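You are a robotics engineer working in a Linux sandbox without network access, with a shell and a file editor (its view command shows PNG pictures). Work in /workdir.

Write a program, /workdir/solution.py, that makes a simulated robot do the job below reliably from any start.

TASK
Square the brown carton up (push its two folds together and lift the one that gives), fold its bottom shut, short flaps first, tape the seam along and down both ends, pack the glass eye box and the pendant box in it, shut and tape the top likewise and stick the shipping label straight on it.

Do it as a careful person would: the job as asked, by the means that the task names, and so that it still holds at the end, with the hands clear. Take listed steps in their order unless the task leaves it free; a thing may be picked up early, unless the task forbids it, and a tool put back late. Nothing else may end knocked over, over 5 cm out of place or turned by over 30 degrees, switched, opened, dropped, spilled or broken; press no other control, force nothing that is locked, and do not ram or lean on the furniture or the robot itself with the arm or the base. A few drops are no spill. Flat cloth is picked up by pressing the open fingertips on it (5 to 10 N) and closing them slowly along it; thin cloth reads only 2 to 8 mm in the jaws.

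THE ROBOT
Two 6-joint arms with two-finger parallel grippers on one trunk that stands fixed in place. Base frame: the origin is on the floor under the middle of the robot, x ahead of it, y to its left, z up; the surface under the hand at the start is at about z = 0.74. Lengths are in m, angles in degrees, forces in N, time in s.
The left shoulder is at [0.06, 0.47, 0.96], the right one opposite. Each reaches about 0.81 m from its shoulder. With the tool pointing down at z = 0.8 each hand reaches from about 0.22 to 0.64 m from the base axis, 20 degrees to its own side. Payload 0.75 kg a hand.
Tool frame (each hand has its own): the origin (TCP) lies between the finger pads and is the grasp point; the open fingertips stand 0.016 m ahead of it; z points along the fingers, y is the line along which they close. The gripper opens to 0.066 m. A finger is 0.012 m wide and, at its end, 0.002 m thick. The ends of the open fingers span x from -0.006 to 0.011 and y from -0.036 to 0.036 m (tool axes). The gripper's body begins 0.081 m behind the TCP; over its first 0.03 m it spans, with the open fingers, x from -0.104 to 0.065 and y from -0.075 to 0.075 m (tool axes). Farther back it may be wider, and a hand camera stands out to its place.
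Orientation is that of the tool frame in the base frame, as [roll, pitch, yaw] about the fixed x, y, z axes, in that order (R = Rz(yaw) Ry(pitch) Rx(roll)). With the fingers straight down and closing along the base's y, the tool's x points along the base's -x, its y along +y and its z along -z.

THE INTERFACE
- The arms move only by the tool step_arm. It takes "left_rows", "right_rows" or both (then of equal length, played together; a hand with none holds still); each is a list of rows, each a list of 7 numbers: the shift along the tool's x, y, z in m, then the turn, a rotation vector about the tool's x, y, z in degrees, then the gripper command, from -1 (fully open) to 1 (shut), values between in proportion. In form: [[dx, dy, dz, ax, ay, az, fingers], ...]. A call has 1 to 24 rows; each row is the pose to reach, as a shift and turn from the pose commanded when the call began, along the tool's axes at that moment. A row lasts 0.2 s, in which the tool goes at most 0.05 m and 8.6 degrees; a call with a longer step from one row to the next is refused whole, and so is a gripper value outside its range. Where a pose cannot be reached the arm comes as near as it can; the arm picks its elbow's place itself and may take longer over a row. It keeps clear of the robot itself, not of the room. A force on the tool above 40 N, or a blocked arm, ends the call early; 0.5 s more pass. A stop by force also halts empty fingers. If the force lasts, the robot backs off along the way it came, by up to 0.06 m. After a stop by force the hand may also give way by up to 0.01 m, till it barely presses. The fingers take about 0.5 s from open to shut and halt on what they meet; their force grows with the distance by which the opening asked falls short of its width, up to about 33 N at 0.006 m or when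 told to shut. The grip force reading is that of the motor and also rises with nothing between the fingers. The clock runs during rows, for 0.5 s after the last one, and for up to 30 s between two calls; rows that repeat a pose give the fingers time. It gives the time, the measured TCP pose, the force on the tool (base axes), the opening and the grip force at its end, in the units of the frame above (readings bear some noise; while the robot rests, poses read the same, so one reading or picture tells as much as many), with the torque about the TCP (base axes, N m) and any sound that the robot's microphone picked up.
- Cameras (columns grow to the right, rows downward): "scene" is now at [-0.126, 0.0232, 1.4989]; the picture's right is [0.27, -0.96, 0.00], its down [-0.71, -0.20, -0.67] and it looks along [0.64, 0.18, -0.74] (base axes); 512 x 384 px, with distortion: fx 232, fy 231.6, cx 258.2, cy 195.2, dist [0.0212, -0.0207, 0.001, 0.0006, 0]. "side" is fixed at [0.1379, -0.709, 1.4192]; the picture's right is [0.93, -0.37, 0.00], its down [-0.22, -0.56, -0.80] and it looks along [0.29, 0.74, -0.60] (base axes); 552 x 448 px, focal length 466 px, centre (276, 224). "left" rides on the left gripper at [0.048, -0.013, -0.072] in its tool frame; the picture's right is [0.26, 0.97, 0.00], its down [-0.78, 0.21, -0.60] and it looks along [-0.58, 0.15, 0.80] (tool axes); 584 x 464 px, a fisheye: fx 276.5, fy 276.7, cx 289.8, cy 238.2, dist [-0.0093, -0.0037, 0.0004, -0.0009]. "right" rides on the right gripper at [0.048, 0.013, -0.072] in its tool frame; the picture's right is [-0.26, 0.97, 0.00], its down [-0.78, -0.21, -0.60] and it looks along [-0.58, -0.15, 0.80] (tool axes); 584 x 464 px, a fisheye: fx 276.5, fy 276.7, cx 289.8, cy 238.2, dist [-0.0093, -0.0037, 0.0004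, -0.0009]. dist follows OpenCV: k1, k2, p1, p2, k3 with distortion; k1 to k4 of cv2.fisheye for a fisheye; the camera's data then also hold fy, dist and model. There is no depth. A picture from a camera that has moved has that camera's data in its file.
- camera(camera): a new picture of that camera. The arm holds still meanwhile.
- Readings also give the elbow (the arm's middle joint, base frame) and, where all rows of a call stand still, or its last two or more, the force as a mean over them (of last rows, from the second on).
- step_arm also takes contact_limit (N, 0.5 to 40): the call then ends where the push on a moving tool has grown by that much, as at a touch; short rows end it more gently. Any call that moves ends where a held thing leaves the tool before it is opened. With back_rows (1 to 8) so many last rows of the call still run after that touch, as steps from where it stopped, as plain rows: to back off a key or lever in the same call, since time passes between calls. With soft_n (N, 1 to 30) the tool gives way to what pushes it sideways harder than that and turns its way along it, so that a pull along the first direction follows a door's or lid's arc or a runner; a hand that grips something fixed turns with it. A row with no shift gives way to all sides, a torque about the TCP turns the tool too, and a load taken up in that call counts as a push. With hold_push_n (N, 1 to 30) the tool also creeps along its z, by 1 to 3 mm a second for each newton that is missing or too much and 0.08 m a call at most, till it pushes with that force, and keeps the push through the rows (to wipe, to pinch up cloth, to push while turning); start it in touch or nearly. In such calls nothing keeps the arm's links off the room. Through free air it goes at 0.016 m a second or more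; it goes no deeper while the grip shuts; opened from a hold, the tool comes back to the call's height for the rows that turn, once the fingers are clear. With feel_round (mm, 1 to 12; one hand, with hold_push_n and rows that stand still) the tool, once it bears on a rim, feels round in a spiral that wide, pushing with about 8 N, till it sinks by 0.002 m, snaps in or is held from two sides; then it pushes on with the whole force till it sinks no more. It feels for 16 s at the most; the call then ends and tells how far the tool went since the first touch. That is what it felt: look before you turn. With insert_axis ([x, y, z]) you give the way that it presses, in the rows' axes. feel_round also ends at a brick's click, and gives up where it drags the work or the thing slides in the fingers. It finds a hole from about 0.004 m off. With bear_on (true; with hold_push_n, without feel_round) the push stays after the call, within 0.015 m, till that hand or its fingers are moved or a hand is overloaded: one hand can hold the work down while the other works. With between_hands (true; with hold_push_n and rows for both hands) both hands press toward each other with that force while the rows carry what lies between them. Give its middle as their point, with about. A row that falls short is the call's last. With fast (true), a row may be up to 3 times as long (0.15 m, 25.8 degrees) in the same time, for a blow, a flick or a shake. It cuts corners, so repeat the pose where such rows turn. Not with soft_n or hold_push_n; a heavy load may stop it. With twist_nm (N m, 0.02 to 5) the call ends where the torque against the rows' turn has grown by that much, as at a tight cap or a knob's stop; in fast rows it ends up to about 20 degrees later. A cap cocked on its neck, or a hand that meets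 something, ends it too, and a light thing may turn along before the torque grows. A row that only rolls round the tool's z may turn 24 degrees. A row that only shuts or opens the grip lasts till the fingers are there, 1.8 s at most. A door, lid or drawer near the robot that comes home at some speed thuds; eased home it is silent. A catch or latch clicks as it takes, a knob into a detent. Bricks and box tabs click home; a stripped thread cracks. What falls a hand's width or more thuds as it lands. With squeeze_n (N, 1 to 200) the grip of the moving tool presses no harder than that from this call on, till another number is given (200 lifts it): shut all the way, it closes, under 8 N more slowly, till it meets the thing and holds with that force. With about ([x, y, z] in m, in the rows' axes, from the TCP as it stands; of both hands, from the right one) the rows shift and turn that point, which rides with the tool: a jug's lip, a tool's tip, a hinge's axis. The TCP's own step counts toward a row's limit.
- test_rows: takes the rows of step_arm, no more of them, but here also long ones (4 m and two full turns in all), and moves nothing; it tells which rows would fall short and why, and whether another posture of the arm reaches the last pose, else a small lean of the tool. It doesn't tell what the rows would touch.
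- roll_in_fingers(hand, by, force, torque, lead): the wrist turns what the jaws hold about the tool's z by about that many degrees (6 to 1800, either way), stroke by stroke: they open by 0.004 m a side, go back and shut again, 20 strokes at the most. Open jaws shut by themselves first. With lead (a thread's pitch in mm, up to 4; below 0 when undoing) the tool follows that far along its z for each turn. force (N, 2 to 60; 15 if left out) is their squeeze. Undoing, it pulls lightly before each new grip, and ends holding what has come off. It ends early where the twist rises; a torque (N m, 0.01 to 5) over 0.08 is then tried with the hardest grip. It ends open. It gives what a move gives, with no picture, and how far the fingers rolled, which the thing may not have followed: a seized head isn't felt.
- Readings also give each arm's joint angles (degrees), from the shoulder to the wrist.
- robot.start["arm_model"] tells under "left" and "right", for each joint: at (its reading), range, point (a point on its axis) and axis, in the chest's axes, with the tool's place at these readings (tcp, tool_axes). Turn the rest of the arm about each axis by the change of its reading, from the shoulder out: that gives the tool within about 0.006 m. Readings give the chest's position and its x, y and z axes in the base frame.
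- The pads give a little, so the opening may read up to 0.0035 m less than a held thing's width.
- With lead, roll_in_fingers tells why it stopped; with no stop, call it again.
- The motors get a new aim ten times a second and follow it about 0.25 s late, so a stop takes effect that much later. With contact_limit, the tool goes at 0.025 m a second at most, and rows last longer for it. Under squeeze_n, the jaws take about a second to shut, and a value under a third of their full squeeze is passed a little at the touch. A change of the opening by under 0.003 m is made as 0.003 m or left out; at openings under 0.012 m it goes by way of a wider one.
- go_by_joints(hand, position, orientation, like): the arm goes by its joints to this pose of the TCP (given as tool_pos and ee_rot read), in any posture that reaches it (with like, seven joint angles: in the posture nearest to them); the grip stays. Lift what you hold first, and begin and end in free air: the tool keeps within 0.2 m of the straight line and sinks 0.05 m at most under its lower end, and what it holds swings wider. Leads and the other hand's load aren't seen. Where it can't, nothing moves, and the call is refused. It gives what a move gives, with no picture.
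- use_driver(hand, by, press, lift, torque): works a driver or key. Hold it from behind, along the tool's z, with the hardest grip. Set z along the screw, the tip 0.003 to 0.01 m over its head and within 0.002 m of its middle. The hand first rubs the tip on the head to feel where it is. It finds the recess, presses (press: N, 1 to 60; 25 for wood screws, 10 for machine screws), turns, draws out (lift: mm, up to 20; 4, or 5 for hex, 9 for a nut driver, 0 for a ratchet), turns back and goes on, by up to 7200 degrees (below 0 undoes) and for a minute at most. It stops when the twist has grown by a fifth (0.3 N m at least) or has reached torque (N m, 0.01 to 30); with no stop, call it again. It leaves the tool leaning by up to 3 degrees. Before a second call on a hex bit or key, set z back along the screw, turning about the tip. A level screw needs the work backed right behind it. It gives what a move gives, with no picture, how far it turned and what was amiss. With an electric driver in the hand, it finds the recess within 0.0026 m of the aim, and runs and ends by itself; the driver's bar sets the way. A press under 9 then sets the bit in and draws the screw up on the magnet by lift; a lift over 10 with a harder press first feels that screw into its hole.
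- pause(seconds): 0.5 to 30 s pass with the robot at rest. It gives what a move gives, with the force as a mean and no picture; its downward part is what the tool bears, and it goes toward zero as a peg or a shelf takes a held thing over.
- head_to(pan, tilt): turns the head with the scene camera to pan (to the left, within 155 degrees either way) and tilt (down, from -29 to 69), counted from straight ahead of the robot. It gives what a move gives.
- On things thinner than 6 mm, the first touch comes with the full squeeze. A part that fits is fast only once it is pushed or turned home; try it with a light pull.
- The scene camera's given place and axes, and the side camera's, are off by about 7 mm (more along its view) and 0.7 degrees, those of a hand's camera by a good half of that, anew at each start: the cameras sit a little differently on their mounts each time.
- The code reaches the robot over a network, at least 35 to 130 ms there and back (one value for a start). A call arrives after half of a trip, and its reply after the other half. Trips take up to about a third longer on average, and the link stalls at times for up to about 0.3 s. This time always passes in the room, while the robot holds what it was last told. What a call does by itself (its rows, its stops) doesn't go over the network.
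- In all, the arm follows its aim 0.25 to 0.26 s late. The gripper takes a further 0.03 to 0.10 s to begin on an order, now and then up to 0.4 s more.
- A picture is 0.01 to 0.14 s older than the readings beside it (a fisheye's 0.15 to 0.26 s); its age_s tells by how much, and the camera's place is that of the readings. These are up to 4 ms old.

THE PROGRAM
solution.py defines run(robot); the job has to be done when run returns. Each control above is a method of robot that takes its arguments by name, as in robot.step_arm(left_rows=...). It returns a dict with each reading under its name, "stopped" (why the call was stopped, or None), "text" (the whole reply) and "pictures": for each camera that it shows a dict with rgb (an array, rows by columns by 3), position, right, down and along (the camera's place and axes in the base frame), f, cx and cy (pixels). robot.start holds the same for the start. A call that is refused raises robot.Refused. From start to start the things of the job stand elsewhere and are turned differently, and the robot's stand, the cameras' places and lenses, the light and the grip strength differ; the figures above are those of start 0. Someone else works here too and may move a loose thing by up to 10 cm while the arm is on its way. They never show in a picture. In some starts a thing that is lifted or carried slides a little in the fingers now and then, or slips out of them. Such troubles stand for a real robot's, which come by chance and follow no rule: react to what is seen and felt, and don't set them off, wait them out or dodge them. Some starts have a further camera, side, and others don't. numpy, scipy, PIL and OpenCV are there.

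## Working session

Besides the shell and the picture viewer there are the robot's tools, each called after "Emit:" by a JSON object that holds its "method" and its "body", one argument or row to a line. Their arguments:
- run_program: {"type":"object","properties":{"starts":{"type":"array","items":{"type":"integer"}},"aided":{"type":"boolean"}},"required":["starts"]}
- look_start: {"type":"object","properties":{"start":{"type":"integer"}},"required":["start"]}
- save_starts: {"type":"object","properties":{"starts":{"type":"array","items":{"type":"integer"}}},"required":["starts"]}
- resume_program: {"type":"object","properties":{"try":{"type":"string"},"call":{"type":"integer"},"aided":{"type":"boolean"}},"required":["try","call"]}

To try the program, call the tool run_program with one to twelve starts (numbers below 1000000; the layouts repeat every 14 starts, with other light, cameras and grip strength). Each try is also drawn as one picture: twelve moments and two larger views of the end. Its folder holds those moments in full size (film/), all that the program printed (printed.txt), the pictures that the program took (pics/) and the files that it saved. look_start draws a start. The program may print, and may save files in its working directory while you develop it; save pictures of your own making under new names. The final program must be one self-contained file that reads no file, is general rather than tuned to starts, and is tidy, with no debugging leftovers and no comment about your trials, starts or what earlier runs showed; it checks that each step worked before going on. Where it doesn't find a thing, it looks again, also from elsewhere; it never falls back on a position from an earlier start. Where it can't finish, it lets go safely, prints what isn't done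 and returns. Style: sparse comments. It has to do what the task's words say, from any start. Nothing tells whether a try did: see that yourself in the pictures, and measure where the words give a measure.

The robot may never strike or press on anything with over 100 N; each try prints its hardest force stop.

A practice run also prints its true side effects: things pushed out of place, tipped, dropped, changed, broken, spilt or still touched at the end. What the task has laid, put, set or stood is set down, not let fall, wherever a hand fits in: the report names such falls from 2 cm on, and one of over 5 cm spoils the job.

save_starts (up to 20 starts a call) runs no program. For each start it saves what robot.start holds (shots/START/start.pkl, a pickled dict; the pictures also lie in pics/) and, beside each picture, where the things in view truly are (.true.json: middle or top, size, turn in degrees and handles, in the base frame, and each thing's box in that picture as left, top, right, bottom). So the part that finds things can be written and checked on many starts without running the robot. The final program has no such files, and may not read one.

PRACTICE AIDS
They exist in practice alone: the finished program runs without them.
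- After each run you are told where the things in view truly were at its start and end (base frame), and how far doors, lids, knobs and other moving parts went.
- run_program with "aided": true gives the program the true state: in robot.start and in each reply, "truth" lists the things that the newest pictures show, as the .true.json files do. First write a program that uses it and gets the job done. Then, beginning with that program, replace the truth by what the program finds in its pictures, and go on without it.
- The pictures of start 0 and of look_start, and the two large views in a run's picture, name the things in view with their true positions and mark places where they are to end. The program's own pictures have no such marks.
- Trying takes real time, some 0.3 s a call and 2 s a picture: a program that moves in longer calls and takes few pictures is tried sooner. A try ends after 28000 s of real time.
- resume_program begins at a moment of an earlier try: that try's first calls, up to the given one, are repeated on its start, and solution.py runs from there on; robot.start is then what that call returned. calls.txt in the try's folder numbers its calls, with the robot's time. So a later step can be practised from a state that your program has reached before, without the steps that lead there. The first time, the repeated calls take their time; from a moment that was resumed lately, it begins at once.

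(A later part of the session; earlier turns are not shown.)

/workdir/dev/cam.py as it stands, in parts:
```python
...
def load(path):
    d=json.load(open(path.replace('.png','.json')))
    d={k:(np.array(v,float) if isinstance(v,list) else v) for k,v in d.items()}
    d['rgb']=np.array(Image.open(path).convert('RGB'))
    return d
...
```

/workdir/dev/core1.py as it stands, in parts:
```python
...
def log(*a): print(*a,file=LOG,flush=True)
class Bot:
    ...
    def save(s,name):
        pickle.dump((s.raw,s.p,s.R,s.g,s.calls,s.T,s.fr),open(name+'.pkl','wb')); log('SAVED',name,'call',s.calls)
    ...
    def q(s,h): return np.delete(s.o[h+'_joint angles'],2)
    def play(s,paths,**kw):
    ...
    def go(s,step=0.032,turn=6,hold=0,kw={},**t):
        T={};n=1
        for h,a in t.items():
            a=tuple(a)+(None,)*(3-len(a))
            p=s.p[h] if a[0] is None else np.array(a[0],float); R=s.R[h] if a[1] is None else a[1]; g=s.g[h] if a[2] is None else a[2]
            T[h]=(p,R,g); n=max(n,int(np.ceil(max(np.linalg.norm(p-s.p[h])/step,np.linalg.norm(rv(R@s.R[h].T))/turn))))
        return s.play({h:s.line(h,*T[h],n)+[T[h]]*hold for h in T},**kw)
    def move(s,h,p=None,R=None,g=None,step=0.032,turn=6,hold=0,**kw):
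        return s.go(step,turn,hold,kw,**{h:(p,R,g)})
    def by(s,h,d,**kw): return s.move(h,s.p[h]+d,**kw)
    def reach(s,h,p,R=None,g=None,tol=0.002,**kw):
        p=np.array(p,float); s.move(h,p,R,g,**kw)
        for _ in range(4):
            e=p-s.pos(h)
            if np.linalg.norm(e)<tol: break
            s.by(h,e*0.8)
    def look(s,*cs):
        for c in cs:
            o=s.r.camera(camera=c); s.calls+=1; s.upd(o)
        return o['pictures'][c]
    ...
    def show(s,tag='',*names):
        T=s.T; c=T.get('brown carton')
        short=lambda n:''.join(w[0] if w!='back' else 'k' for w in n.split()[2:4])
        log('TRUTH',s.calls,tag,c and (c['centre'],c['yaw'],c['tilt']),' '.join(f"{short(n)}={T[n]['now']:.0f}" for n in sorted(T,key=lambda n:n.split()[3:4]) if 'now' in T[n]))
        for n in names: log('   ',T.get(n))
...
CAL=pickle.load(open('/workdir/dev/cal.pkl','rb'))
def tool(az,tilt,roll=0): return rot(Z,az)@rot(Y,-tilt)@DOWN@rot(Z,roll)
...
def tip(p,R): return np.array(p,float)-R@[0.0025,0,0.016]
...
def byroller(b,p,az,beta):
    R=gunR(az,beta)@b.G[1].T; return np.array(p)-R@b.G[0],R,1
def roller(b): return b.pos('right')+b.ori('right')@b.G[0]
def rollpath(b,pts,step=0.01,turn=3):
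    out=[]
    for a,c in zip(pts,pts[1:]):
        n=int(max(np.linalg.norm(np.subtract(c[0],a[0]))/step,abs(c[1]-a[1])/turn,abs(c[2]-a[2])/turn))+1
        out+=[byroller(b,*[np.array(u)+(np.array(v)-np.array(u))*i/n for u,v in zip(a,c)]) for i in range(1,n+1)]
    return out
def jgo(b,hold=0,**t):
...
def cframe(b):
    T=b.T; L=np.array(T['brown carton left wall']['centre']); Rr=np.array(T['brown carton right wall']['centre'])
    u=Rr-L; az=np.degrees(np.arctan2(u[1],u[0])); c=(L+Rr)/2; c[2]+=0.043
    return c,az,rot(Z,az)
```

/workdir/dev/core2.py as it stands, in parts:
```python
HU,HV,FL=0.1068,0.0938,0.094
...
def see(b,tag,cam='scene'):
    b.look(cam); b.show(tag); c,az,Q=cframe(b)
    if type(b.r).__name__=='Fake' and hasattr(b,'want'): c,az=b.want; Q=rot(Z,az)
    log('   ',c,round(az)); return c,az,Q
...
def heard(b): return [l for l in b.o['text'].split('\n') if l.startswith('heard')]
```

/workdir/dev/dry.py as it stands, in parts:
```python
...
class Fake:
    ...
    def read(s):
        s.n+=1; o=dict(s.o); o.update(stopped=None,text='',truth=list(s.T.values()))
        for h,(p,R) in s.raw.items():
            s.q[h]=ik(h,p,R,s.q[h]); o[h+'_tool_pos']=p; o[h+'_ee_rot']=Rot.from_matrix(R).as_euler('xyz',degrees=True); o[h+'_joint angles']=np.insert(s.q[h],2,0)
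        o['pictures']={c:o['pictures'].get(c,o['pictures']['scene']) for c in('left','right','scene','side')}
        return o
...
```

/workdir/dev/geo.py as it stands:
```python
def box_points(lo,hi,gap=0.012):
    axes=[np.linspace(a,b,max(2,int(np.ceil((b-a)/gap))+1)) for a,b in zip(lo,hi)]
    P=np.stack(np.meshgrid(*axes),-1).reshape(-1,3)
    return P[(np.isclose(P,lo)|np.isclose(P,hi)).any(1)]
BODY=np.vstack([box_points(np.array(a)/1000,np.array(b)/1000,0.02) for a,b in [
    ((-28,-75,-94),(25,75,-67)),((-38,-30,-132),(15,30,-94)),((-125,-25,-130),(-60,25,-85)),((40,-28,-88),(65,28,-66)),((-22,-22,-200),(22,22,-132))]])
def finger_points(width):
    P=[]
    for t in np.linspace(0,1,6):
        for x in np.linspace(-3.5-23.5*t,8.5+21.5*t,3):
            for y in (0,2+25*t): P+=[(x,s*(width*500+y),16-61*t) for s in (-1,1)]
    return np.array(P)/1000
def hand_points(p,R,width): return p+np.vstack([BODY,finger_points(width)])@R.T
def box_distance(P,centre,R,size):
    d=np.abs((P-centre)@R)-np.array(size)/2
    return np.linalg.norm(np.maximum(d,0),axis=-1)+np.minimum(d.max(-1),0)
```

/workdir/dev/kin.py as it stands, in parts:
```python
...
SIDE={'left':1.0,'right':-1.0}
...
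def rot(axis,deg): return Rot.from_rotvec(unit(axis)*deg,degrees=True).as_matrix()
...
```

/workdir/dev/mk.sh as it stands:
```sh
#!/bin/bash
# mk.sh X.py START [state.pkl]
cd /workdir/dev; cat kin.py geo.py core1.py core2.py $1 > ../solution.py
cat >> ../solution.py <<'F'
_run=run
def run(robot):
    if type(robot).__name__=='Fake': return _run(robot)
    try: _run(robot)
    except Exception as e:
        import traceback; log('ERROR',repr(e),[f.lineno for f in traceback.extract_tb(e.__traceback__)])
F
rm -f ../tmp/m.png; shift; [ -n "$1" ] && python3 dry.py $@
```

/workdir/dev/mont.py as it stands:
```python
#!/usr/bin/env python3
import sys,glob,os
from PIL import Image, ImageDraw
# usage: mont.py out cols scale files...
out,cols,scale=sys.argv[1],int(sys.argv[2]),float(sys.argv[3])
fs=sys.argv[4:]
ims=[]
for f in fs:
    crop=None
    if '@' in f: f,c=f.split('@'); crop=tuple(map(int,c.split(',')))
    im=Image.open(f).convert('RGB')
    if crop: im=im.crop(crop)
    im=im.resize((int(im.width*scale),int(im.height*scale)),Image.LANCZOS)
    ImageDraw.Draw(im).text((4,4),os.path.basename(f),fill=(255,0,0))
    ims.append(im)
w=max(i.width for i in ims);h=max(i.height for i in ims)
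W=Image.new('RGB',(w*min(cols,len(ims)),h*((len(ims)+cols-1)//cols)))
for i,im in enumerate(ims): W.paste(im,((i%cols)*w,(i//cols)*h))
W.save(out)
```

```bash
cd /workdir; cat tmp/s3.py; cat dev/e16.py; cat dev/e7.py; cat dev/dry.py
```

```text
import os; os.chdir('/workdir/tmp/dry')
exec(''.join(open('/workdir/dev/'+f).read() for f in ('kin.py','geo.py','core1.py','core2.py')))
Gi=tool(0,38).T; G0=np.array([-0.1613,-0.0381,0.1233])
def pose(p,az,be):
    R=gunR(az,be)@Gi.T; return p-R@G0,R
for rim in (0.919,0.833):
  for cy in (-0.13,-0.085,-0.04):
    for A in (-110,-90,-75,-60,-45,-30,-15,0):
        c=np.array([0.39,cy,rim]); Q=rot(Z,A); out=[]
        for u,z,be in [(0.118,-0.05,145),(0.118,-0.05,130),(0.118,-0.01,100),(0.09,0.011,85),(-0.1,0.011,85),(-0.17,0.011,100),(-0.17,0.011,115),(-0.118,-0.05,10)]:
            p,R=pose(c+Q@[u,0,z],A,be); q=ikp('right',p,R); d=np.linalg.norm(p-0.1997*R[:,2]-shoulder('right'))
            out.append('      --      ' if q is None else f'{d:.2f} {q[3]:4.0f}{q[4]:4.0f}{q[5]:5.0f}'[1:])
        print(cy,f'{A:4d}','|'.join(out))
def run(robot):
    b=Bot(robot,CAL[1],'/workdir/runs/025_start1/down.pkl'); c,az,Q=cframe(b); c[2]=0.919
    b.want=(np.array([0.39,-0.085,0.919]),-88)
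    def both(c,az,tl,tr,g,gl=(0.03,0),gr=(0.04,36)):
        return dict(left=(*pinch(c,az,'L',tl,*gl,-1),g),right=(*pinch(c,az,'R',tr,*gr,-1),g))
    b.go(hold=2,**both(c,az,-30,-30,-0.5,(0.05,-18),(0.05,-18))); b.go(**both(c,az,-22,-22,-0.5)); b.go(hold=4,**both(c,az,-22,-22,1))
    c,az=b.want; b.go(step=0.01,**both(c+Z*0.004,az,-28,-22,1)); b.go(**both(c-Z*0.002,az,-30,-22,1)); Q=rot(Z,az)
    b.play({'right':[both(c,az,-30,t,1)['right'] for t in [*np.linspace(-22,46,14),*np.linspace(46,22,6)]]}); b.move('right',g=-0.6,hold=2); b.by('right',-0.06*b.R['right'][:,2]); c,az,Q=see(b,'pre'); V=-0.016
    Rr=lambda t:Q@rot(Y,15*(95-t)/75)@tool(90,1+12*(95-t)/75)
    b.move('right',*press(c,az,'R',22,0.13,V,Rr(20),g=-0.6,off=0.04))
    path(b,'right',[press(c,az,'R',t,0.07,V,Rr(t)) for t in np.linspace(0,95,14)]); c,az,Q=see(b,'R90')
    b.move('left',*pinch(c,az,'L',-21,0.03,0,-1),-0.6,hold=2); b.by('left',-0.05*b.R['left'][:,2]+[0,0.02,0]); c,az,Q=see(b,'Lfree')
    Rl=Q@tool(0,48); b.move('left',*press(c,az,'L',-21,0.13,V,Rl,off=0.03))
    path(b,'left',[press(c,az,'L',t,0.075-0.025*max(0,t/95),V+0.008,Rl) for t in np.linspace(-42,95,18)]); c,az,Q=see(b,'L90')
    b.save('short'); P=[]; p0=Q.T@(tipof(b,'right')-c); log(p0)
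    for t in np.linspace(0,1,8):
        R=Q@rot(Y,7*np.sin(np.pi*t)**0.5)@tool(90,1+11*t); w=0.066*t
        P.append((tip(c+Q@[0.036,V,-0.008],R)-R[:,1]*np.sign(R[:,1]@Q[:,0])*w/2,R,1-2*t))
    path(b,'right',P+[P[-1]]*2)
    b.by('left',Q@[-0.04,0,0.03]); b.by('left',Q@[-0.04,0,0.04]); c,az,Q=see(b,'straddle')
    RK=lambda t:Q@rot(X,-8*(90-t)/90)@tool(0,45+8*(90-t)/90)
    b.move('left',*press(c,az,'K',-25,0.068,-0.135,RK(0)))
    path(b,'left',[press(c,az,'K',t,0.065,-0.075,RK(t)) for t in np.linspace(-25,93,18)]); c,az,Q=see(b,'K90'); b.save('K')
    R=Q@tool(90,3); b.by('right',Q@[0.04,0,0.03])
    b.move('right',tip(c+Q@[0.04,0.05,0.025],R),R); b.move('right',tip(c+Q@[0.04,0.05,-0.007],R),R,step=0.01); b.by('left',Q@[-0.065,0,0.06]); c,az,Q=see(b,'pressed')
    RF=lambda t:Q@rot(X,15*(90-t)/90)@tool(0,42)
    b.move('left',*press(c,az,'F',-25,0.07,-0.135,RF(0)))
    path(b,'left',[press(c,az,'F',t,0.07,-0.07,RF(max(t,0))) for t in np.linspace(-25,94,18)]); c,az,Q=see(b,'F90'); b.save('F')
    P=[]
    for t in np.linspace(0,1,8):
        R=Q@rot(X,8*np.sin(np.pi*t)**0.5)@tool(0,42); w=0.066*t
        P.append((tip(c+Q@[-0.07,-0.025-0.008*t,-0.008],R)+R[:,1]*np.sign(R[:,1]@Q[:,1])*w/2,R,1-2*t))
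    path(b,'left',P+[P[-1]]*2); b.by('right',Q@[0.06,-0.04,0.07]); see(b,'held'); b.save('held')
def run(robot):
    b=Bot(robot,CAL[1],'/workdir/runs/011_start1/free.pkl'); b.show()
    T=b.T; L=np.array(T['brown carton left wall']['centre']); Rr=np.array(T['brown carton right wall']['centre'])
    c=(L+Rr)/2; yaw=T['brown carton']['yaw']+90
    def hands(c,yaw,ang,g,back=0,lean=0,bend=0,tilt=(72,72),up=0.05):
        out={}; Q=rot(Z,yaw)@rot(Y,ang)
        for (h,s),t in zip(SIDE.items(),tilt):
            F=Q@rot(X,lean); B=F@rot(Z,-s*bend); R=B@tool(0,t); out[h]=(c+F@[-0.039,0,up]+B@[-0.07,0,0]+Q@[0,s*0.1068,0]-back*R[:,2],R,g)
        return out
    jgo(b,**hands(c+[0,0,0.14],yaw,0,-0.6,0.07,12)); log(b.q("left"),b.q("right"))
    b.go(**hands(c,yaw,0,-0.6,0.06,12)); b.go(step=0.01,**hands(c,yaw,0,-0.6,0,12)); b.look('scene'); b.show('touch')
    b.go(hold=4,**hands(c,yaw,0,1,0,12)); b.look('scene'); b.show('pinch')
    c=c+[0,0.019,0.003]; b.go(step=0.005,turn=2,**hands(c,yaw,0,1)); b.look('scene'); b.show('square')
    b.save('pinch')
    goal=np.array([0.38,-0.07,0]); P=[]
    for t in np.linspace(0,1,5)[1:]: P.append(hands(c+[0,0,0.025*t],yaw,0,1))
    for t in np.linspace(0,1,25)[1:]:
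        a=np.radians(90*t); p=c*(1-t)+goal*t; p[2]=0.74+0.02+0.137*np.sin(a)+0.095*np.cos(a)
        P.append(hands(p,yaw,90*t,1,bend=42*min(1,1.5*t)))
    b.play({h:[q[h] for q in P] for h in SIDE}); b.look('scene'); b.show('up','brown carton'); log(b.q("left"),b.q("right"))
    p[2]=0.875; b.go(step=0.005,**hands(p,yaw,90,1,bend=42)); b.look('scene'); b.show('down','brown carton')
    b.save('down')
    b.go(hold=3,**hands(p,yaw,90,-0.6,bend=25)); b.go(**hands(p,yaw,90,-0.6,0,bend=25,tilt=(100,125),up=0)); b.look('scene'); b.show('free','brown carton')
    b.go(hold=4,**hands(p,yaw,90,1,0,bend=15,tilt=(100,125),up=0))
    b.play({h:[hands(p+[0.03*t,0,0.008],yaw+(50-yaw)*t,90,1,0,bend=15,tilt=(100,125),up=0)[h] for t in np.linspace(0,1,20)] for h in SIDE})
    p=p+[0.03,0,0]
    b.go(hold=3,**hands(p,50,90,1,0,bend=0,tilt=(100,125),up=0)); b.go(hold=3,**hands(p,50,90,-0.6,0,bend=0,tilt=(100,125),up=0)); b.look('scene'); b.show('yawed','brown carton')
    b.save('stood')
#!/usr/bin/env python3
# dry run of solution.py on an ideal robot: dry.py START|state.pkl
import sys,os,pickle,json,glob,numpy as np,traceback
os.makedirs('/workdir/tmp/dry',exist_ok=True); os.chdir('/workdir/tmp/dry')
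G={}; exec(open('/workdir/dev/geo.py').read().join(['import numpy as np\n','']),G); exec(open('/workdir/solution.py').read(),G); globals().update({k:v for k,v in G.items() if not k.startswith('__')})
start=int(sys.argv[1]); state=sys.argv[2] if len(sys.argv)>2 else None
class Fake:
    class Refused(Exception): pass
    def __init__(s):
        s.o=pickle.load(open(f'/workdir/shots/{start}/start.pkl','rb')); s.T={}
        for f in glob.glob(f'/workdir/shots/{start}/pics/*.true.json'):
            for t in json.load(open(f))['things']: s.T[t['name']]=t
        if start==1: s.T['red tape gun']={'name':'red tape gun','centre':[0.58,-0.384,0.769],'size':[0.307,0.125,0.058],'yaw':-1.0,'tilt':0,'handles':[[0.486,-0.399,0.769]]}
        s.raw={h:(np.array(s.o[h+'_tool_pos']),rpy(s.o[h+'_ee_rot'])) for h in SIDE}; s.g={h:-1 for h in SIDE}; s.n=0
        s.q={h:np.delete(s.o[h+'_joint angles'],2) for h in SIDE}
        if state:
            st=pickle.load(open('/workdir/runs/'+state,'rb')); s.raw=st[0]; s.g=st[3]; s.n=st[4]; s.T.update(st[5]); s.q={h:None for h in SIDE}
        s.start=s.read(); s.n-=1
    def read(s):
        s.n+=1; o=dict(s.o); o.update(stopped=None,text='',truth=list(s.T.values()))
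        for h,(p,R) in s.raw.items():
            s.q[h]=ik(h,p,R,s.q[h]); o[h+'_tool_pos']=p; o[h+'_ee_rot']=Rot.from_matrix(R).as_euler('xyz',degrees=True); o[h+'_joint angles']=np.insert(s.q[h],2,0)
        o['pictures']={c:o['pictures'].get(c,o['pictures']['scene']) for c in('left','right','scene','side')}
        return o
    def step_arm(s,**kw):
        worst={}; P={}
        n=len(kw.get('left_rows') or kw.get('right_rows')); base=dict(s.raw)
        for i in range(n):
            for h in SIDE:
                if h+'_rows' in kw:
                    r=kw[h+'_rows'][i]; p0,R0=base[h]; p=p0+R0@r[:3]; R=R0@Rot.from_rotvec(r[3:6],degrees=True).as_matrix()
                    w=rv(s.raw[h][1].T@R)
                    if np.linalg.norm(p-s.raw[h][0])>0.05 or (np.linalg.norm(w)>8.6): print(s.n+1,h,'ROW TOO LONG',i,p-s.raw[h][0],w)
                    s.raw[h]=(p,R); s.g[h]=r[6]; q=ik(h,p,R,s.q[h])
                    if np.abs(q-s.q[h]).max()>25: print(s.n+1,h,'joint jump',q.round())
                    s.q[h]=q
                    worst[h,'j6']=min(worst.get((h,'j6'),1),q[4]/1000)
                c=CAL[start][h]; p,R,e,w=fk(h,s.q[h]+c[:6]); P[h]=hand_points(p+c[12:]/1000,R,0.033*(1-s.g[h]))
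                if h+'_rows' not in kw: continue
                d={'table':P[h][:,2].min()-0.74,'platform':box_distance(np.vstack([P[h],w-[0,0,0.03]]),[-0.11,0,0.733],np.eye(3),[0.6,1.4,0.2]).min()}
                for k,t in s.T.items():
                    if 'size' in t and len(t['size'])==3 and 'carton' not in k and not(h=='right' and 'gun' in k): d[k]=box_distance(P[h],t['centre'],rot(Z,t['yaw']),t['size']).min()
                for k,v in d.items(): worst[h,k]=min(worst.get((h,k),1),v)
            D=np.linalg.norm(P['left'][:,None]-P['right'],axis=-1)
            if D.min()-0.01<worst.get(('both','hands'),1):
                worst['both','hands']=D.min()-0.01; a,c=np.unravel_index(D.argmin(),D.shape); L=np.vstack([BODY,finger_points(0.03)]); who=(i,(L[a]*1000).round(),(L[c]*1000).round())
        for k,v in worst.items():
            if v<0.01: print(s.n+1,*k,round(v*1000),*(who if k[0]=='both' else ()))
        return s.read()
    def camera(s,camera): return s.read()
    def pause(s,seconds): return s.read()
    def head_to(s,**k): return s.read()
try: G['run'](Fake()); print('dry ok')
except Exception as e: print('DRY FAIL',repr(e),[f.lineno for f in traceback.extract_tb(e.__traceback__) if f.name=='run'],traceback.extract_tb(e.__traceback__)[-1]); os.system('tail -1 log.txt')
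```

```bash
cd /workdir; ls runs/002_start0/pics runs/004_start0/pics runs/005_start0/pics | tr '\n' ' '; python3 dev/mont.py tmp/m.png 1 4 runs/047_start1/film/04_354s.png@195,115,350,225
```

```text
runs/002_start0/pics: 000_left.json 000_left.png 000_right.json 000_right.png 000_scene.json 000_scene.png 000_side.json 000_side.png 002_scene.json 002_scene.png 004_right.json 004_right.png 006_right.json 006_right.png 008_right.json 008_right.png 011_right.json 011_right.png 014_right.json 014_right.png 016_right.json 016_right.png 019_right.json 019_right.png 021_left.json 021_left.png 023_left.json 023_left.png  runs/004_start0/pics: 000_left.json 000_left.png 000_right.json 000_right.png 000_scene.json 000_scene.png 000_side.json 000_side.png 023_side.json 023_side.png 024_left.json 024_left.png 025_right.json 025_right.png 034_side.json 034_side.png 036_side.json 036_side.png 038_side.json 038_side.png 041_side.json 041_side.png 043_side.json 043_side.png 044_scene.json 044_scene.png 046_side.json 046_side.png 049_side.json 049_side.png  runs/005_start0/pics: 000_left.json 000_left.png 000_right.json 000_right.png 000_scene.json 000_scene.png 000_side.json 000_side.png 008_left.json 008_left.png 010_left.json 010_left.png 013_left.json 013_left.png 015_left.json 015_left.png 017_left.json 017_left.png 020_left.json 020_left.png 022_left.json 022_left.png 024_left.json 024_left.png 027_left.json 027_left.png 029_left.json 029_left.png 031_left.json 031_left.png 034_left.json 034_left.png 036_left.json 036_left.png 039_left.json 039_left.png 041_left.json 041_left.png 
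```

```bash
cd /workdir; python3 dev/mont.py tmp/m.png 5 0.5 runs/002_start0/pics/0{04,06,08,11,14,16,19}_right.png runs/002_start0/pics/02{1,3}_left.png
```

```text
(no output)
```

View /workdir/tmp/m.png

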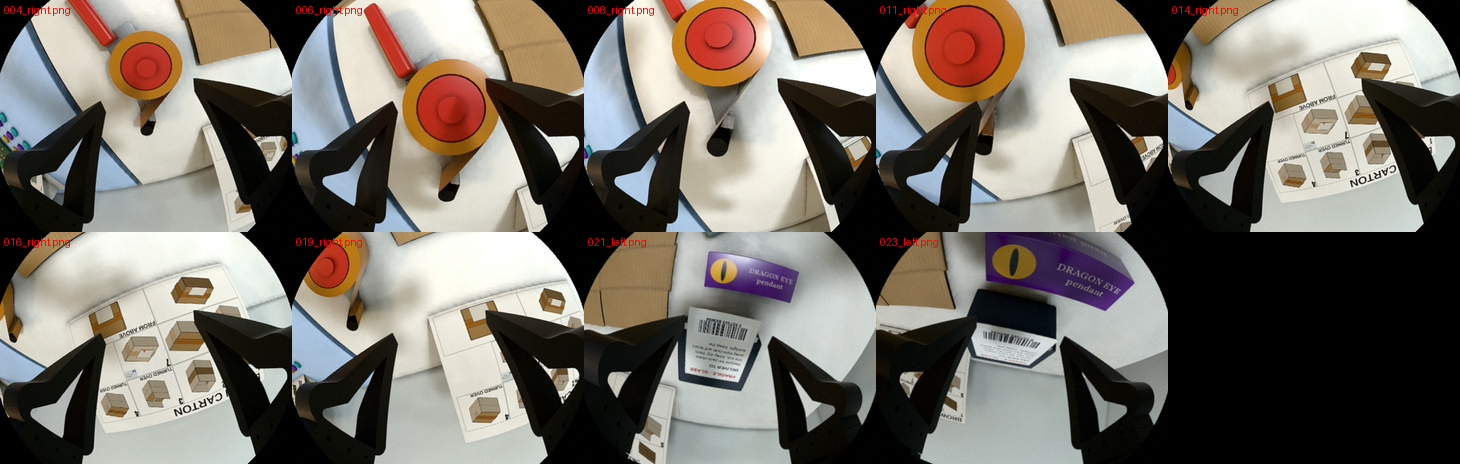

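```bash
cd /workdir; python3 - <<'E'
from PIL import Image
a=Image.open('runs/002_start0/pics/016_right.png').crop((120,90,540,450)).rotate(165,Image.BICUBIC).resize((1050,900),Image.LANCZOS)
b=Image.open('runs/002_start0/pics/008_right.png').crop((160,0,380,330)).resize((600,900),Image.LANCZOS)
m=Image.new('RGB',(1650,900)); m.paste(a,(0,0)); m.paste(b,(1050,0)); m.save('tmp/m.png')
E
```

```text
(no output)
```

View /workdir/tmp/m.png

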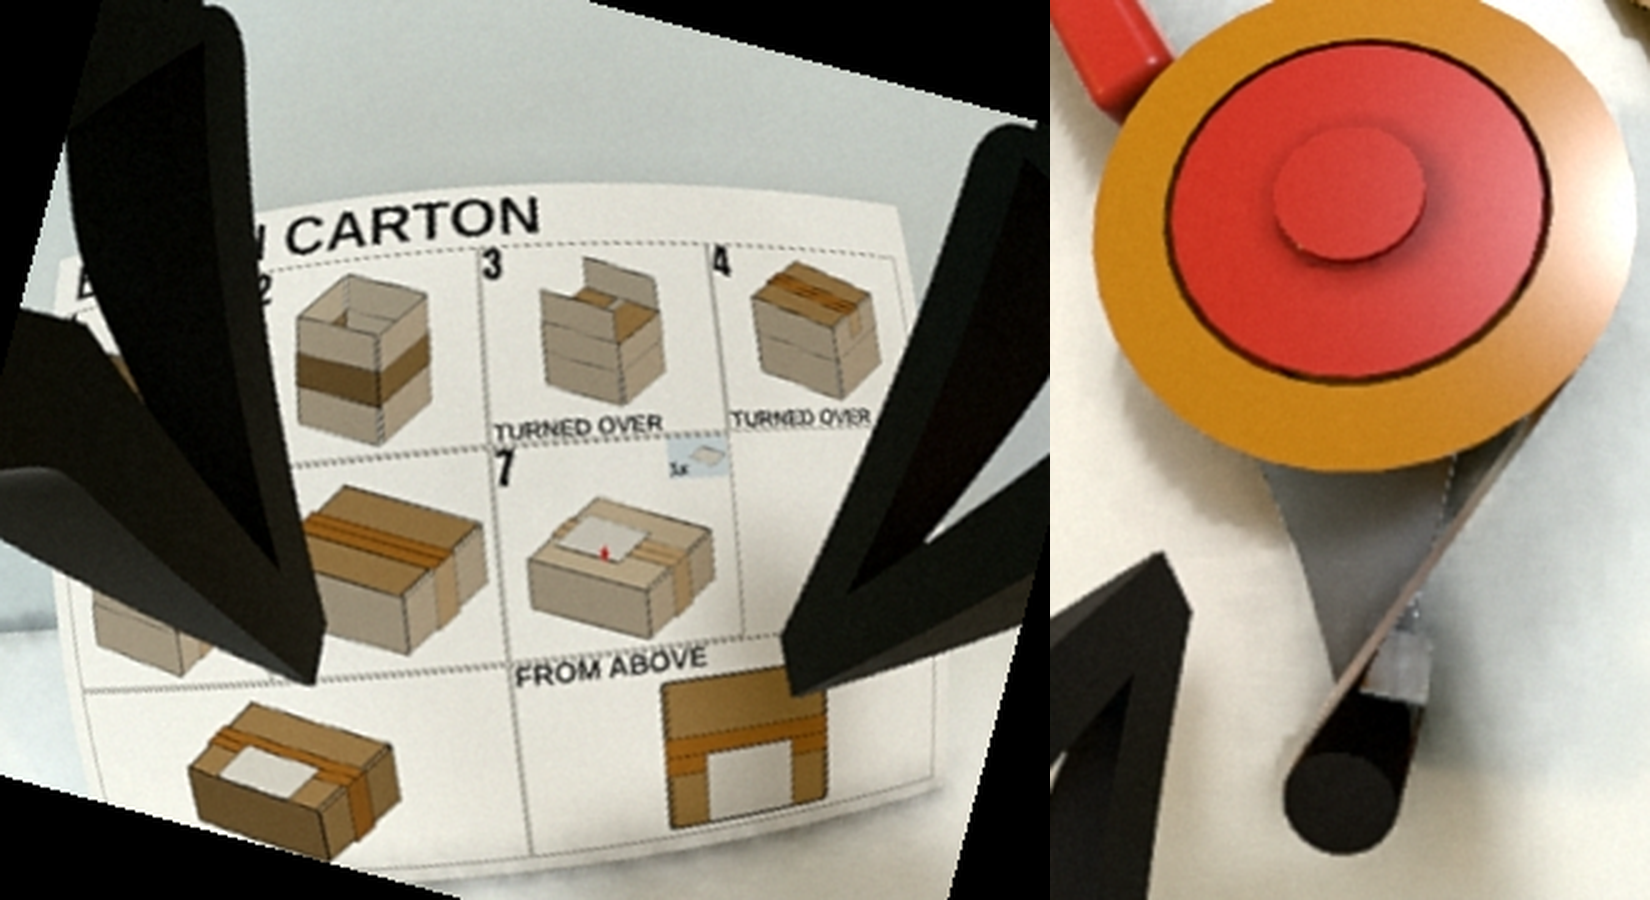

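```bash
cd /workdir
cat dev/e17.py; cat dev/e6.py; cat dev/e5.py | head -40
```

```text
def run(robot):
    b=Bot(robot,CAL[1],'/workdir/runs/034_start1/held.pkl'); c,az,Q=cframe(b)
    g={'centre':[0.58,-0.384,0.769],'yaw':-1.0}; gc=np.array(g['centre']); G=rot(Z,g['yaw'])
    R=tool(g['yaw'],26); p=gc+G@[-0.06,-0.014,0]
    b.by('right',[0,-0.1,0.03]); jgo(b,right=([*p[:2],0.87],R,-0.6)); b.look('right'); b.reach('right',[*p[:2],0.80]); b.reach('right',[*p[:2],0.765],step=0.01)
    b.move('right',g=1,hold=4); b.look('right','scene'); b.show('grip','red tape gun')
    b.by('right',[0,0,0.04],step=0.008); b.look('scene'); b.show('lift','red tape gun')
    b.by('right',[-0.05,0,0.28],step=0.025); b.look('scene'); b.show('lift','red tape gun')
    Gi=(DOWN@rot(Y,0)).T; Gi=tool(0,37).T
    b.G=(Gi@(ROLLER-[-0.06,-0.014,-0.004]),Gi)
    jgo(b,right=byroller(b,c+Q@[HU+0.08,0,-0.02],az,92)); b.look('scene','side'); b.show('hang','red tape gun')
    if type(robot).__name__!='Fake': inhand(b,Gi)
    b.save('hang')
def run(robot):
    b=Bot(robot,CAL[1],'/workdir/runs/020_start1/lift.pkl')
    inhand(b,DOWN.T@rot(Y,37))
    def snap(tag):
        b.look('left'); log(tag,'roller',roller(b),b.T['brown carton']['centre'])
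    az=0; u=rot(Z,az)@X
    b.move('left',[0.36,0.13,0.92],tool(-90,45))
    b.by('right',[0,-0.05,0.05])
    for beta,y in ((95,-0.04),(118,-0.10),(134,-0.16)):
        b.move('right',*byroller(b,[0.33,y,0.81],az,beta),step=0.02,turn=4)
        b.by('right',[0,0,-0.05],step=0.003,contact_limit=4)
        b.by('right',[0,0,-0.012],step=0.002,hold=5)
        b.by('right',-0.04*u,step=0.005); snap('drag')
        b.by('right',[0,0,0.04],step=0.005); snap('lift')
def run(robot):
    b=Bot(robot,CAL[1]); data=[]
    b.move('right',[0.42,-0.42,1.0],tool(0,20)); b.look('right')
    g=[t for n,t in b.T.items() if 'tape' in n][0]; c=np.array(g['centre']); Q=rot(Z,g['yaw'])
    for tgt,R,d in [([0,0,0],tool(0,-20),0.25),([0.09,0,0],tool(0,-15),0.17),([-0.07,0,0],tool(0,-30),0.17),([0.09,0,0],tool(-80,10),0.18),([-0.04,0,0],tool(-90,10),0.18),([0.09,0,0],tool(80,10),0.18),([-0.04,0,0],tool(90,10),0.18)]:
        p=aim('right',c+Q@tgt,R,d)
        try:
            b.move('right',[*b.p['right'][:2],0.92]); b.move('right',[*p[:2],0.92],R); b.move('right',p,R,hold=1)
            data.append(calpic(b,'right',b.look('right')))
        except RuntimeError as e: log(e)
    pickle.dump((g,data),open('gun.pkl','wb'))
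```

```bash
cd /workdir; cat > dev/core3.py <<'E'
GI=tool(0,38).T; G0=np.array([-0.1613,-0.0381,0.1233]); RR=0.011
def sounds(b): return ' '.join(heard(b))
def st(b,tag,gun=True):
    cc,az,QQ=see(b,tag)
    if gun:
        log('   roller',(QQ.T@(roller(b)-cc)*1000).round())
        if b.o['right_width']<0.01: raise RuntimeError('lost')
    return cc,az,QQ
def holder(b,c,az,depth=0.009):
    Q=rot(Z,az); R=Q@tool(0,10)
    b.move('left',tip(c+Q@[-0.075,0,0.03],R),R,-1); b.move('left',tip(c+Q@[-0.075,0,-depth],R),R,step=0.01)
def piece(b,c,az,ds,end):
    Q=rot(Z,az); P=lambda u,z:c+Q@[u,-0.009,z]; be=88
    def roll(*pts,step=0.009): b.play({'right':rollpath(b,[(P(u,z),az,be) for u,z,be in pts],step)})
    b.move('right',*byroller(b,P(HU+0.05,0.03),az,be))
    for d in ds:
        b.move('right',*byroller(b,P(HU+0.025,-0.068),az,be))
        U=HU+RR-d; b.move('right',*byroller(b,P(U,-0.068),az,be),step=0.008); st(b,f'press {d}')
        roll((U,-0.068,be),(HU+RR-0.024,-0.03,be),step=0.012)
        if 'rip' in sounds(b): break
        b.move('right',*byroller(b,P(HU+0.025,-0.03),az,be))
    U=HU+RR-0.024
    roll((U,-0.03,be),(U,0.0,be),(HU+0.002,0.018,be),(HU-0.012,0.016,be),(HU-0.014,-0.004,be)); st(b,'over')
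    roll((HU-0.014,-0.004,be),(0.01,-0.004,be))
    b.by('left',Q@[-0.02,0,0.03]); b.by('left',Q@[-0.14,0,0.02])
    roll((0.01,-0.004,be),(end,-0.004,be+8)); st(b,'top')
    for be in (104,110,116,122):
        b.move('right',*byroller(b,P(end-(be-98)*0.0003,-0.004),az,be))
        if 'snap' in sounds(b): break
    b.by('right',[0,0,0.04]); b.move('right',*byroller(b,P(end,0.05),az,90)); st(b,'away')
def gunback(b,gc,yaw):
    G=rot(Z,yaw); R=tool(yaw,26); p=np.array(gc)+G@[-0.06,-0.014,0]; p[2]=0.765
    b.move('right',[b.p['right'][0],-0.3,b.p['right'][2]]); jgo(b,right=([p[0]-0.05,p[1],1.08],R,1)); b.move('right',p+[-0.01,0,0.07]); b.move('right',p+[-0.012,0,-0.012],step=0.01); b.move('right',g=-0.6,hold=2); b.by('right',[0,0,0.13]); b.look('scene'); b.show('gun','red tape gun')
def gunpick(b):
    g=b.T['red tape gun']; gc=np.array(g['centre']); G=rot(Z,g['yaw']); R=tool(g['yaw'],26); p=gc+G@[-0.06,-0.014,0]
    jgo(b,right=([*p[:2],0.89],R,-0.6)); b.reach('right',[*p[:2],0.80]); b.reach('right',[*p[:2],0.765],step=0.01)
    b.move('right',g=1,hold=4); b.by('right',[0,0,0.04],step=0.008); b.by('right',[-0.05,0,0.28],step=0.025); b.G=(G0,GI)
def cage(c,az,half,gap,dz=-0.03,tilt=40):
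    out={}
    for h,a in (('left',az),('right',az+180)):
        R=tool(a,tilt); out[h]=(tip(c-rot(Z,a)@X*(half+gap)+Z*dz,R),R,-1)
    return out
def shove(b,c0,a0,c1,a1,half,first=False):
    up=cage(c0,a0,half,0.03,0.04)
    if first: jgo(b,**up)
    else: b.go(**up)
    b.go(**cage(c0,a0,half,0.022)); b.go(step=0.01,**cage(c0,a0,half,0.001))
    n=int(max(abs(a1-a0)/4,np.linalg.norm(c1-c0)/0.012))+1
    P=[cage(c0+(c1-c0)*t,a0+(a1-a0)*t,half,0.001) for t in np.linspace(0,1,n+1)[1:]]; P+=P[-1:]
    b.play({h:[q[h] for q in P] for h in SIDE}); b.go(**cage(c1,a1,half,0.022)); b.go(**cage(c1,a1,half,0.03,0.04))
wrap=lambda a,m=180:(a+m/2)%m-m/2
def seam(b,tag):
    c,az,Q=see(b,tag); return c,wrap(az+90)-90
def halfturn(b,rim):
    mid=np.array([0.37,-0.02,rim]); goal=np.array([0.39,-0.085,rim])
    c,az=seam(b,'t0'); c[2]=rim; n=rot(Z,-45)@X; c1=c+n*(n@(mid-c)); shove(b,c,az,c1,-45,HU,True); b.want=(c1,-45)
    c,az=seam(b,'t1'); c[2]=rim; shove(b,c,wrap(az)-90,mid,-45,HV); b.want=(mid,-135)
    c,az=seam(b,'t2'); c[2]=rim; shove(b,c,az,goal,-90,HU); b.want=(goal,-90)
    c,az=seam(b,'t3'); c[2]=rim; return c,az
E
sed -i 's/core2.py \$1/core2.py core3.py $1/' dev/mk.sh
cat > dev/e27.py <<'E'
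def run(robot):
    b=Bot(robot,CAL[1],'/workdir/runs/046_start1/cut.pkl'); c,az,Q=cframe(b); b.G=(G0,GI)
    holder(b,c,az); piece(b,c,az,(0.026,0.034,0.042,0.05,0.06),-0.06); b.save('piece')
    gunback(b,[0.58,-0.384,0.769],-1); b.save('gunback')
    c,az=halfturn(b,0.919); b.save('turned')
E
dev/mk.sh e27.py 1 046_start1/cut.pkl
```

```text
    [ 0.3635 -0.0265  0.919 ] -45
225 both hands 8 0 [-125.  -25. -130.] [-18. -32. -21.]
240 right j6 9
240 right table -8
241 right j6 9
241 right table -8
DRY FAIL RuntimeError('limit left [0.457  0.067  0.9729] None') [315, 312] <FrameSummary file <string>, line 88 in play>
```

```bash
cd /workdir; cat > tmp/lay.py <<'E'
import json,glob,numpy as np
def corners(t):
    a=np.radians(t['yaw']); R=np.array([[np.cos(a),-np.sin(a)],[np.sin(a),np.cos(a)]]); s=np.array(t['size'][:2])/2
    return np.array(t['centre'][:2])+np.array([[i,j] for i in np.linspace(-1,1,9) for j in np.linspace(-1,1,9)])*s@R.T
for s in range(14):
    T={}
    for f in glob.glob(f'/workdir/shots/{s}/pics/*.true.json'):
        for t in json.load(open(f))['things']: T[t['name']]=t
    o=f'{s:2d} '
    for n in ('brown carton','glass eye box','pendant box','label feeder','shipping label','red tape gun'):
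        if n in T:
            t=T[n]; d=np.linalg.norm(corners(t)-[0.37,-0.04],axis=1).min()
            o+=f"| {t['centre'][0]:.2f} {t['centre'][1]:5.2f} {t['yaw']:4.0f} d{d*100:2.0f} "
        else: o+='| -- '
    print(o)
print({n:(T[n]['size']) for n in T if 'size' in T[n] and 'flap' not in n})
E
python3 tmp/lay.py
```

```text
 0 | 0.41 -0.03  -90 d 1 | 0.30  0.16  -52 d15 | 0.40  0.21   94 d18 | -- | 0.51  0.18  -90 d19 | -- 
 1 | 0.39 -0.01  -88 d 0 | 0.31  0.26  107 d25 | 0.42  0.27  -88 d25 | 0.60  0.18  -74 d24 | 0.58  0.17  -74 d23 | -- 
 2 | 0.31  0.09  -88 d 3 | 0.25  0.33  -88 d32 | 0.36  0.31 -102 d28 | 0.53  0.28 -114 d30 | 0.51  0.29 -114 d32 | 0.41 -0.31    3 d21 
 3 | 0.41 -0.04  -76 d 1 | 0.31  0.15  -81 d15 | 0.40  0.18  -92 d15 | 0.58  0.18 -115 d24 | 0.56  0.20 -115 d25 | -- 
 4 | 0.39 -0.06  -97 d 1 | 0.32  0.23  -82 d22 | 0.41  0.16 -105 d14 | -- | 0.53  0.16  -98 d19 | -- 
 5 | 0.44 -0.01 -107 d 1 | 0.29  0.20   90 d19 | 0.45  0.25   51 d23 | 0.60  0.22  -75 d27 | 0.57  0.21  -75 d25 | 0.52 -0.35   32 d28 
 6 | 0.44 -0.04  -80 d 3 | 0.30  0.22  -85 d21 | 0.38  0.21  -89 d19 | 0.52  0.17 -110 d19 | 0.50  0.18 -110 d21 | -- 
 7 | 0.41 -0.03  -90 d 1 | 0.28  0.20  -91 d20 | 0.39  0.24  -66 d21 | -- | 0.51  0.18  -90 d19 | -- 
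 8 | 0.41 -0.03  -90 d 1 | 0.31  0.26  -91 d25 | 0.40  0.18  -93 d16 | 0.54  0.18  -90 d19 | 0.51  0.18  -90 d19 | -- 
 9 | 0.36 -0.03  -90 d 1 | 0.26  0.27  105 d27 | 0.30  0.15  164 d15 | 0.49  0.18  -90 d17 | 0.46  0.18  -90 d18 | 0.42 -0.43   10 d33 
10 | 0.45 -0.04  -91 d 3 | 0.36  0.17  -86 d16 | 0.45  0.18  -93 d16 | -- | 0.56  0.18  -90 d22 | -- 
11 | 0.50 -0.06  -90 d 9 | 0.34  0.20   64 d18 | 0.44  0.17  -98 d16 | 0.56  0.22  -90 d24 | 0.53  0.22  -90 d24 | -- 
12 | 0.41 -0.03  -90 d 1 | 0.29  0.16 -104 d16 | 0.40  0.18  -93 d16 | 0.54  0.18  -90 d19 | 0.51  0.18  -90 d19 | 0.47 -0.43   10 d34 
13 | 0.36  0.07  -90 d 1 | 0.26  0.28  -86 d27 | 0.35  0.30  -94 d27 | 0.49  0.28  -90 d27 | 0.46  0.28  -90 d28 | 0.42 -0.33   10 d23 
{'brown carton': [0.21, 0.086, 0.004], 'glass eye box': [0.11, 0.055, 0.05], 'brown carton inside': [0.198, 0.173], 'pendant box': [0.13, 0.052, 0.04], 'shipping label': [0.092, 0.114, 0.0], 'label feeder': [0.12, 0.118, 0.075], 'red tape gun': [0.307, 0.125, 0.058]}
```

```bash
cd /workdir; python3 - <<'E'
s=open('dev/core3.py').read()
s=s.replace("dz=-0.03,tilt=40","dz=-0.025,tilt=30").replace("half,0.03,0.04)","half,0.02,0.015)").replace("half,0.022)","half,0.018)")
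s=s.replace("mid=np.array([0.37,-0.02,rim])","mid=np.array([0.365,-0.055,rim])")
s=s.replace("n=rot(Z,-45)@X; c1=c+n*(n@(mid-c)); shove(b,c,az,c1,-45,HU,True); b.want=(c1,-45)","n=rot(Z,-38)@X; c1=c+n*(n@(mid-c)); shove(b,c,az,c1,-38,HU,True); b.want=(c1,-38)")
s=s.replace("shove(b,c,wrap(az)-90,mid,-45,HV); b.want=(mid,-135)","shove(b,c,wrap(az)-90,mid,-38,HV); b.want=(mid,-128)")
s=s.replace("""def holder(b,c,az,depth=0.009):
    Q=rot(Z,az); R=Q@tool(0,10)
    b.move('left',tip(c+Q@[-0.075,0,0.03],R),R,-1); b.move('left',tip(c+Q@[-0.075,0,-depth],R),R,step=0.01)""","""def holder(b,c,az,tilt,z=-0.009):
    Q=rot(Z,az); R=Q@tool(0,tilt); b.move('left',tip(c+Q@[-0.08,0,z],R),R,-1,step=0.015)""")
s=s.replace("""    roll((U,-0.03,be),(U,0.0,be),(HU+0.002,0.018,be),(HU-0.012,0.016,be),(HU-0.014,-0.004,be)); st(b,'over')""","""    roll((U,-0.03,be),(U,0.0,be),(HU+0.002,0.018,be),(HU-0.012,0.016,be),(HU-0.014,-0.004,be)); st(b,'over'); holder(b,c,az,45,-0.006)""")
s=s.replace("b.move('right',p+[-0.012,0,-0.012],step=0.01); b.move('right',g=-0.6,hold=2)","b.reach('right',p,step=0.01); b.move('right',g=-0.6,hold=2)")
s=s.replace("R=tool(yaw,26); p=np.array(gc)","R=tool(yaw,22); p=np.array(gc)")
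open('dev/core3.py','w').write(s)
E
sed -i "s/holder(b,c,az); /holder(b,c,az,10,0.03); holder(b,c,az,10); /" dev/e27.py
dev/mk.sh e27.py 1 046_start1/cut.pkl
```

```text
241 right table 6
243 right table 4
245 right table 3
246 right table 3
dry ok
```

Emit:
{"method": "resume_program", "body": {
  "try": "046_start1",
  "call": 193,
  "aided": true
}}

```text
start 1: the program ran to its end; ended at 431 s after 62 calls; force stops 0; side effects: none; picture: runs/048_start1/film.png
truly, at the start (base frame, m): brown carton middle [0.39, -0.009, 0.742], turned -88.0 degrees; glass eye box middle [0.313, 0.257, 0.765], turned 107.0 degrees; brown carton inside top [0.352, -0.01, 0.836], turned -88.0 degrees; pendant box middle [0.423, 0.271, 0.76], turned -88.0 degrees; shipping label middle [0.579, 0.175, 0.815], turned -74.0 degrees; brown carton left bottom flap middle [0.303, 0.001, 0.749], turned to 0.0 degrees (shut 90.0, open 0.0); brown carton front bottom flap middle [0.299, -0.012, 0.742], turned to 0.0 degrees (shut 90.0, open 0.0); brown carton left wall middle [0.389, 0.004, 0.749], turned to 2.0 degrees (shut 90.0, open 0.0); brown carton back bottom flap middle [0.306, -0.197, 0.752], turned to 0.0 degrees (shut 90.0, open 0.0); brown carton back wall middle [0.396, -0.193, 0.752], turned to 178.0 degrees (shut 90.0, open 0.0); brown carton left top flap middle [0.475, 0.007, 0.749], turned to 0.0 degrees (shut 90.0, open 0.0); brown carton front top flap middle [0.48, -0.005, 0.742], turned to 0.0 degrees (shut 90.0, open 0.0); brown carton back top flap middle [0.486, -0.19, 0.752], turned to 0.0 degrees (shut 90.0, open 0.0); label feeder middle [0.604, 0.182, 0.777], turned -74.0 degrees
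truly, at the end (base frame, m): brown carton middle [0.349, -0.068, 0.876], turned -46.0 degrees; glass eye box middle [0.313, 0.257, 0.765], turned 107.0 degrees; brown carton inside top [0.417, -0.003, 0.914], turned -46.0 degrees; pendant box middle [0.423, 0.271, 0.76], turned -88.0 degrees; shipping label middle [0.579, 0.175, 0.815], turned -74.0 degrees; brown carton right bottom flap middle [0.455, -0.045, 0.916], turned to 90.0 degrees (shut 90.0, open 0.0); brown carton right wall middle [0.489, -0.078, 0.876], turned to 91.9 degrees (shut 90.0, open 0.0); brown carton left wall middle [0.341, 0.077, 0.876], turned to 91.9 degrees (shut 90.0, open 0.0); brown carton left bottom flap middle [0.375, 0.044, 0.916], turned to 90.0 degrees (shut 90.0, open 0.0); brown carton front bottom flap middle [0.383, -0.035, 0.919], turned to 90.2 degrees (shut 90.0, open 0.0); brown carton back bottom flap middle [0.447, 0.035, 0.919], turned to 90.2 degrees (shut 90.0, open 0.0); brown carton left top flap middle [0.342, 0.077, 0.79], turned to 0.6 degrees (shut 90.0, open 0.0); brown carton right top flap middle [0.488, -0.078, 0.79], turned to 0.0 degrees (shut 90.0, open 0.0); brown carton back wall middle [0.481, 0.067, 0.876], turned to 88.1 degrees (shut 90.0, open 0.0); brown carton front top flap middle [0.349, -0.067, 0.786], turned to 0.8 degrees (shut 90.0, open 0.0); brown carton back top flap middle [0.481, 0.067, 0.786], turned to 0.2 degrees (shut 90.0, open 0.0)
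truly, parts that move: brown carton left bottom flap turns from 90 (shut) to 0 (open) degrees: 0 at the start, 0 to 90 on the way, 90 at the end; brown carton front bottom flap turns from 90 (shut) to 0 (open) degrees: 0 at the start, 0 to 90.3 on the way, 90.2 at the end; brown carton left wall turns from 90 (shut) to 0 (open) degrees: 2 at the start, 2 to 92 on the way, 91.9 at the end; brown carton back bottom flap turns from 90 (shut) to 0 (open) degrees: 0 at the start, 0 to 90.3 on the way, 90.2 at the end; brown carton back wall turns from 90 (shut) to 0 (open) degrees: 178 at the start, 88 to 178 on the way, 88.1 at the end; brown carton left top flap turns from 90 (shut) to 0 (open) degrees: 0 at the start, 0 to 0.6 on the way, 0.6 at the end; brown carton front top flap turns from 90 (shut) to 0 (open) degrees: 0 at the start, -2.9 to 0.8 on the way, 0.8 at the end; brown carton back top flap turns from 90 (shut) to 0 (open) degrees: 0 at the start, 0 to 3.9 on the way, 0.2 at the end
```

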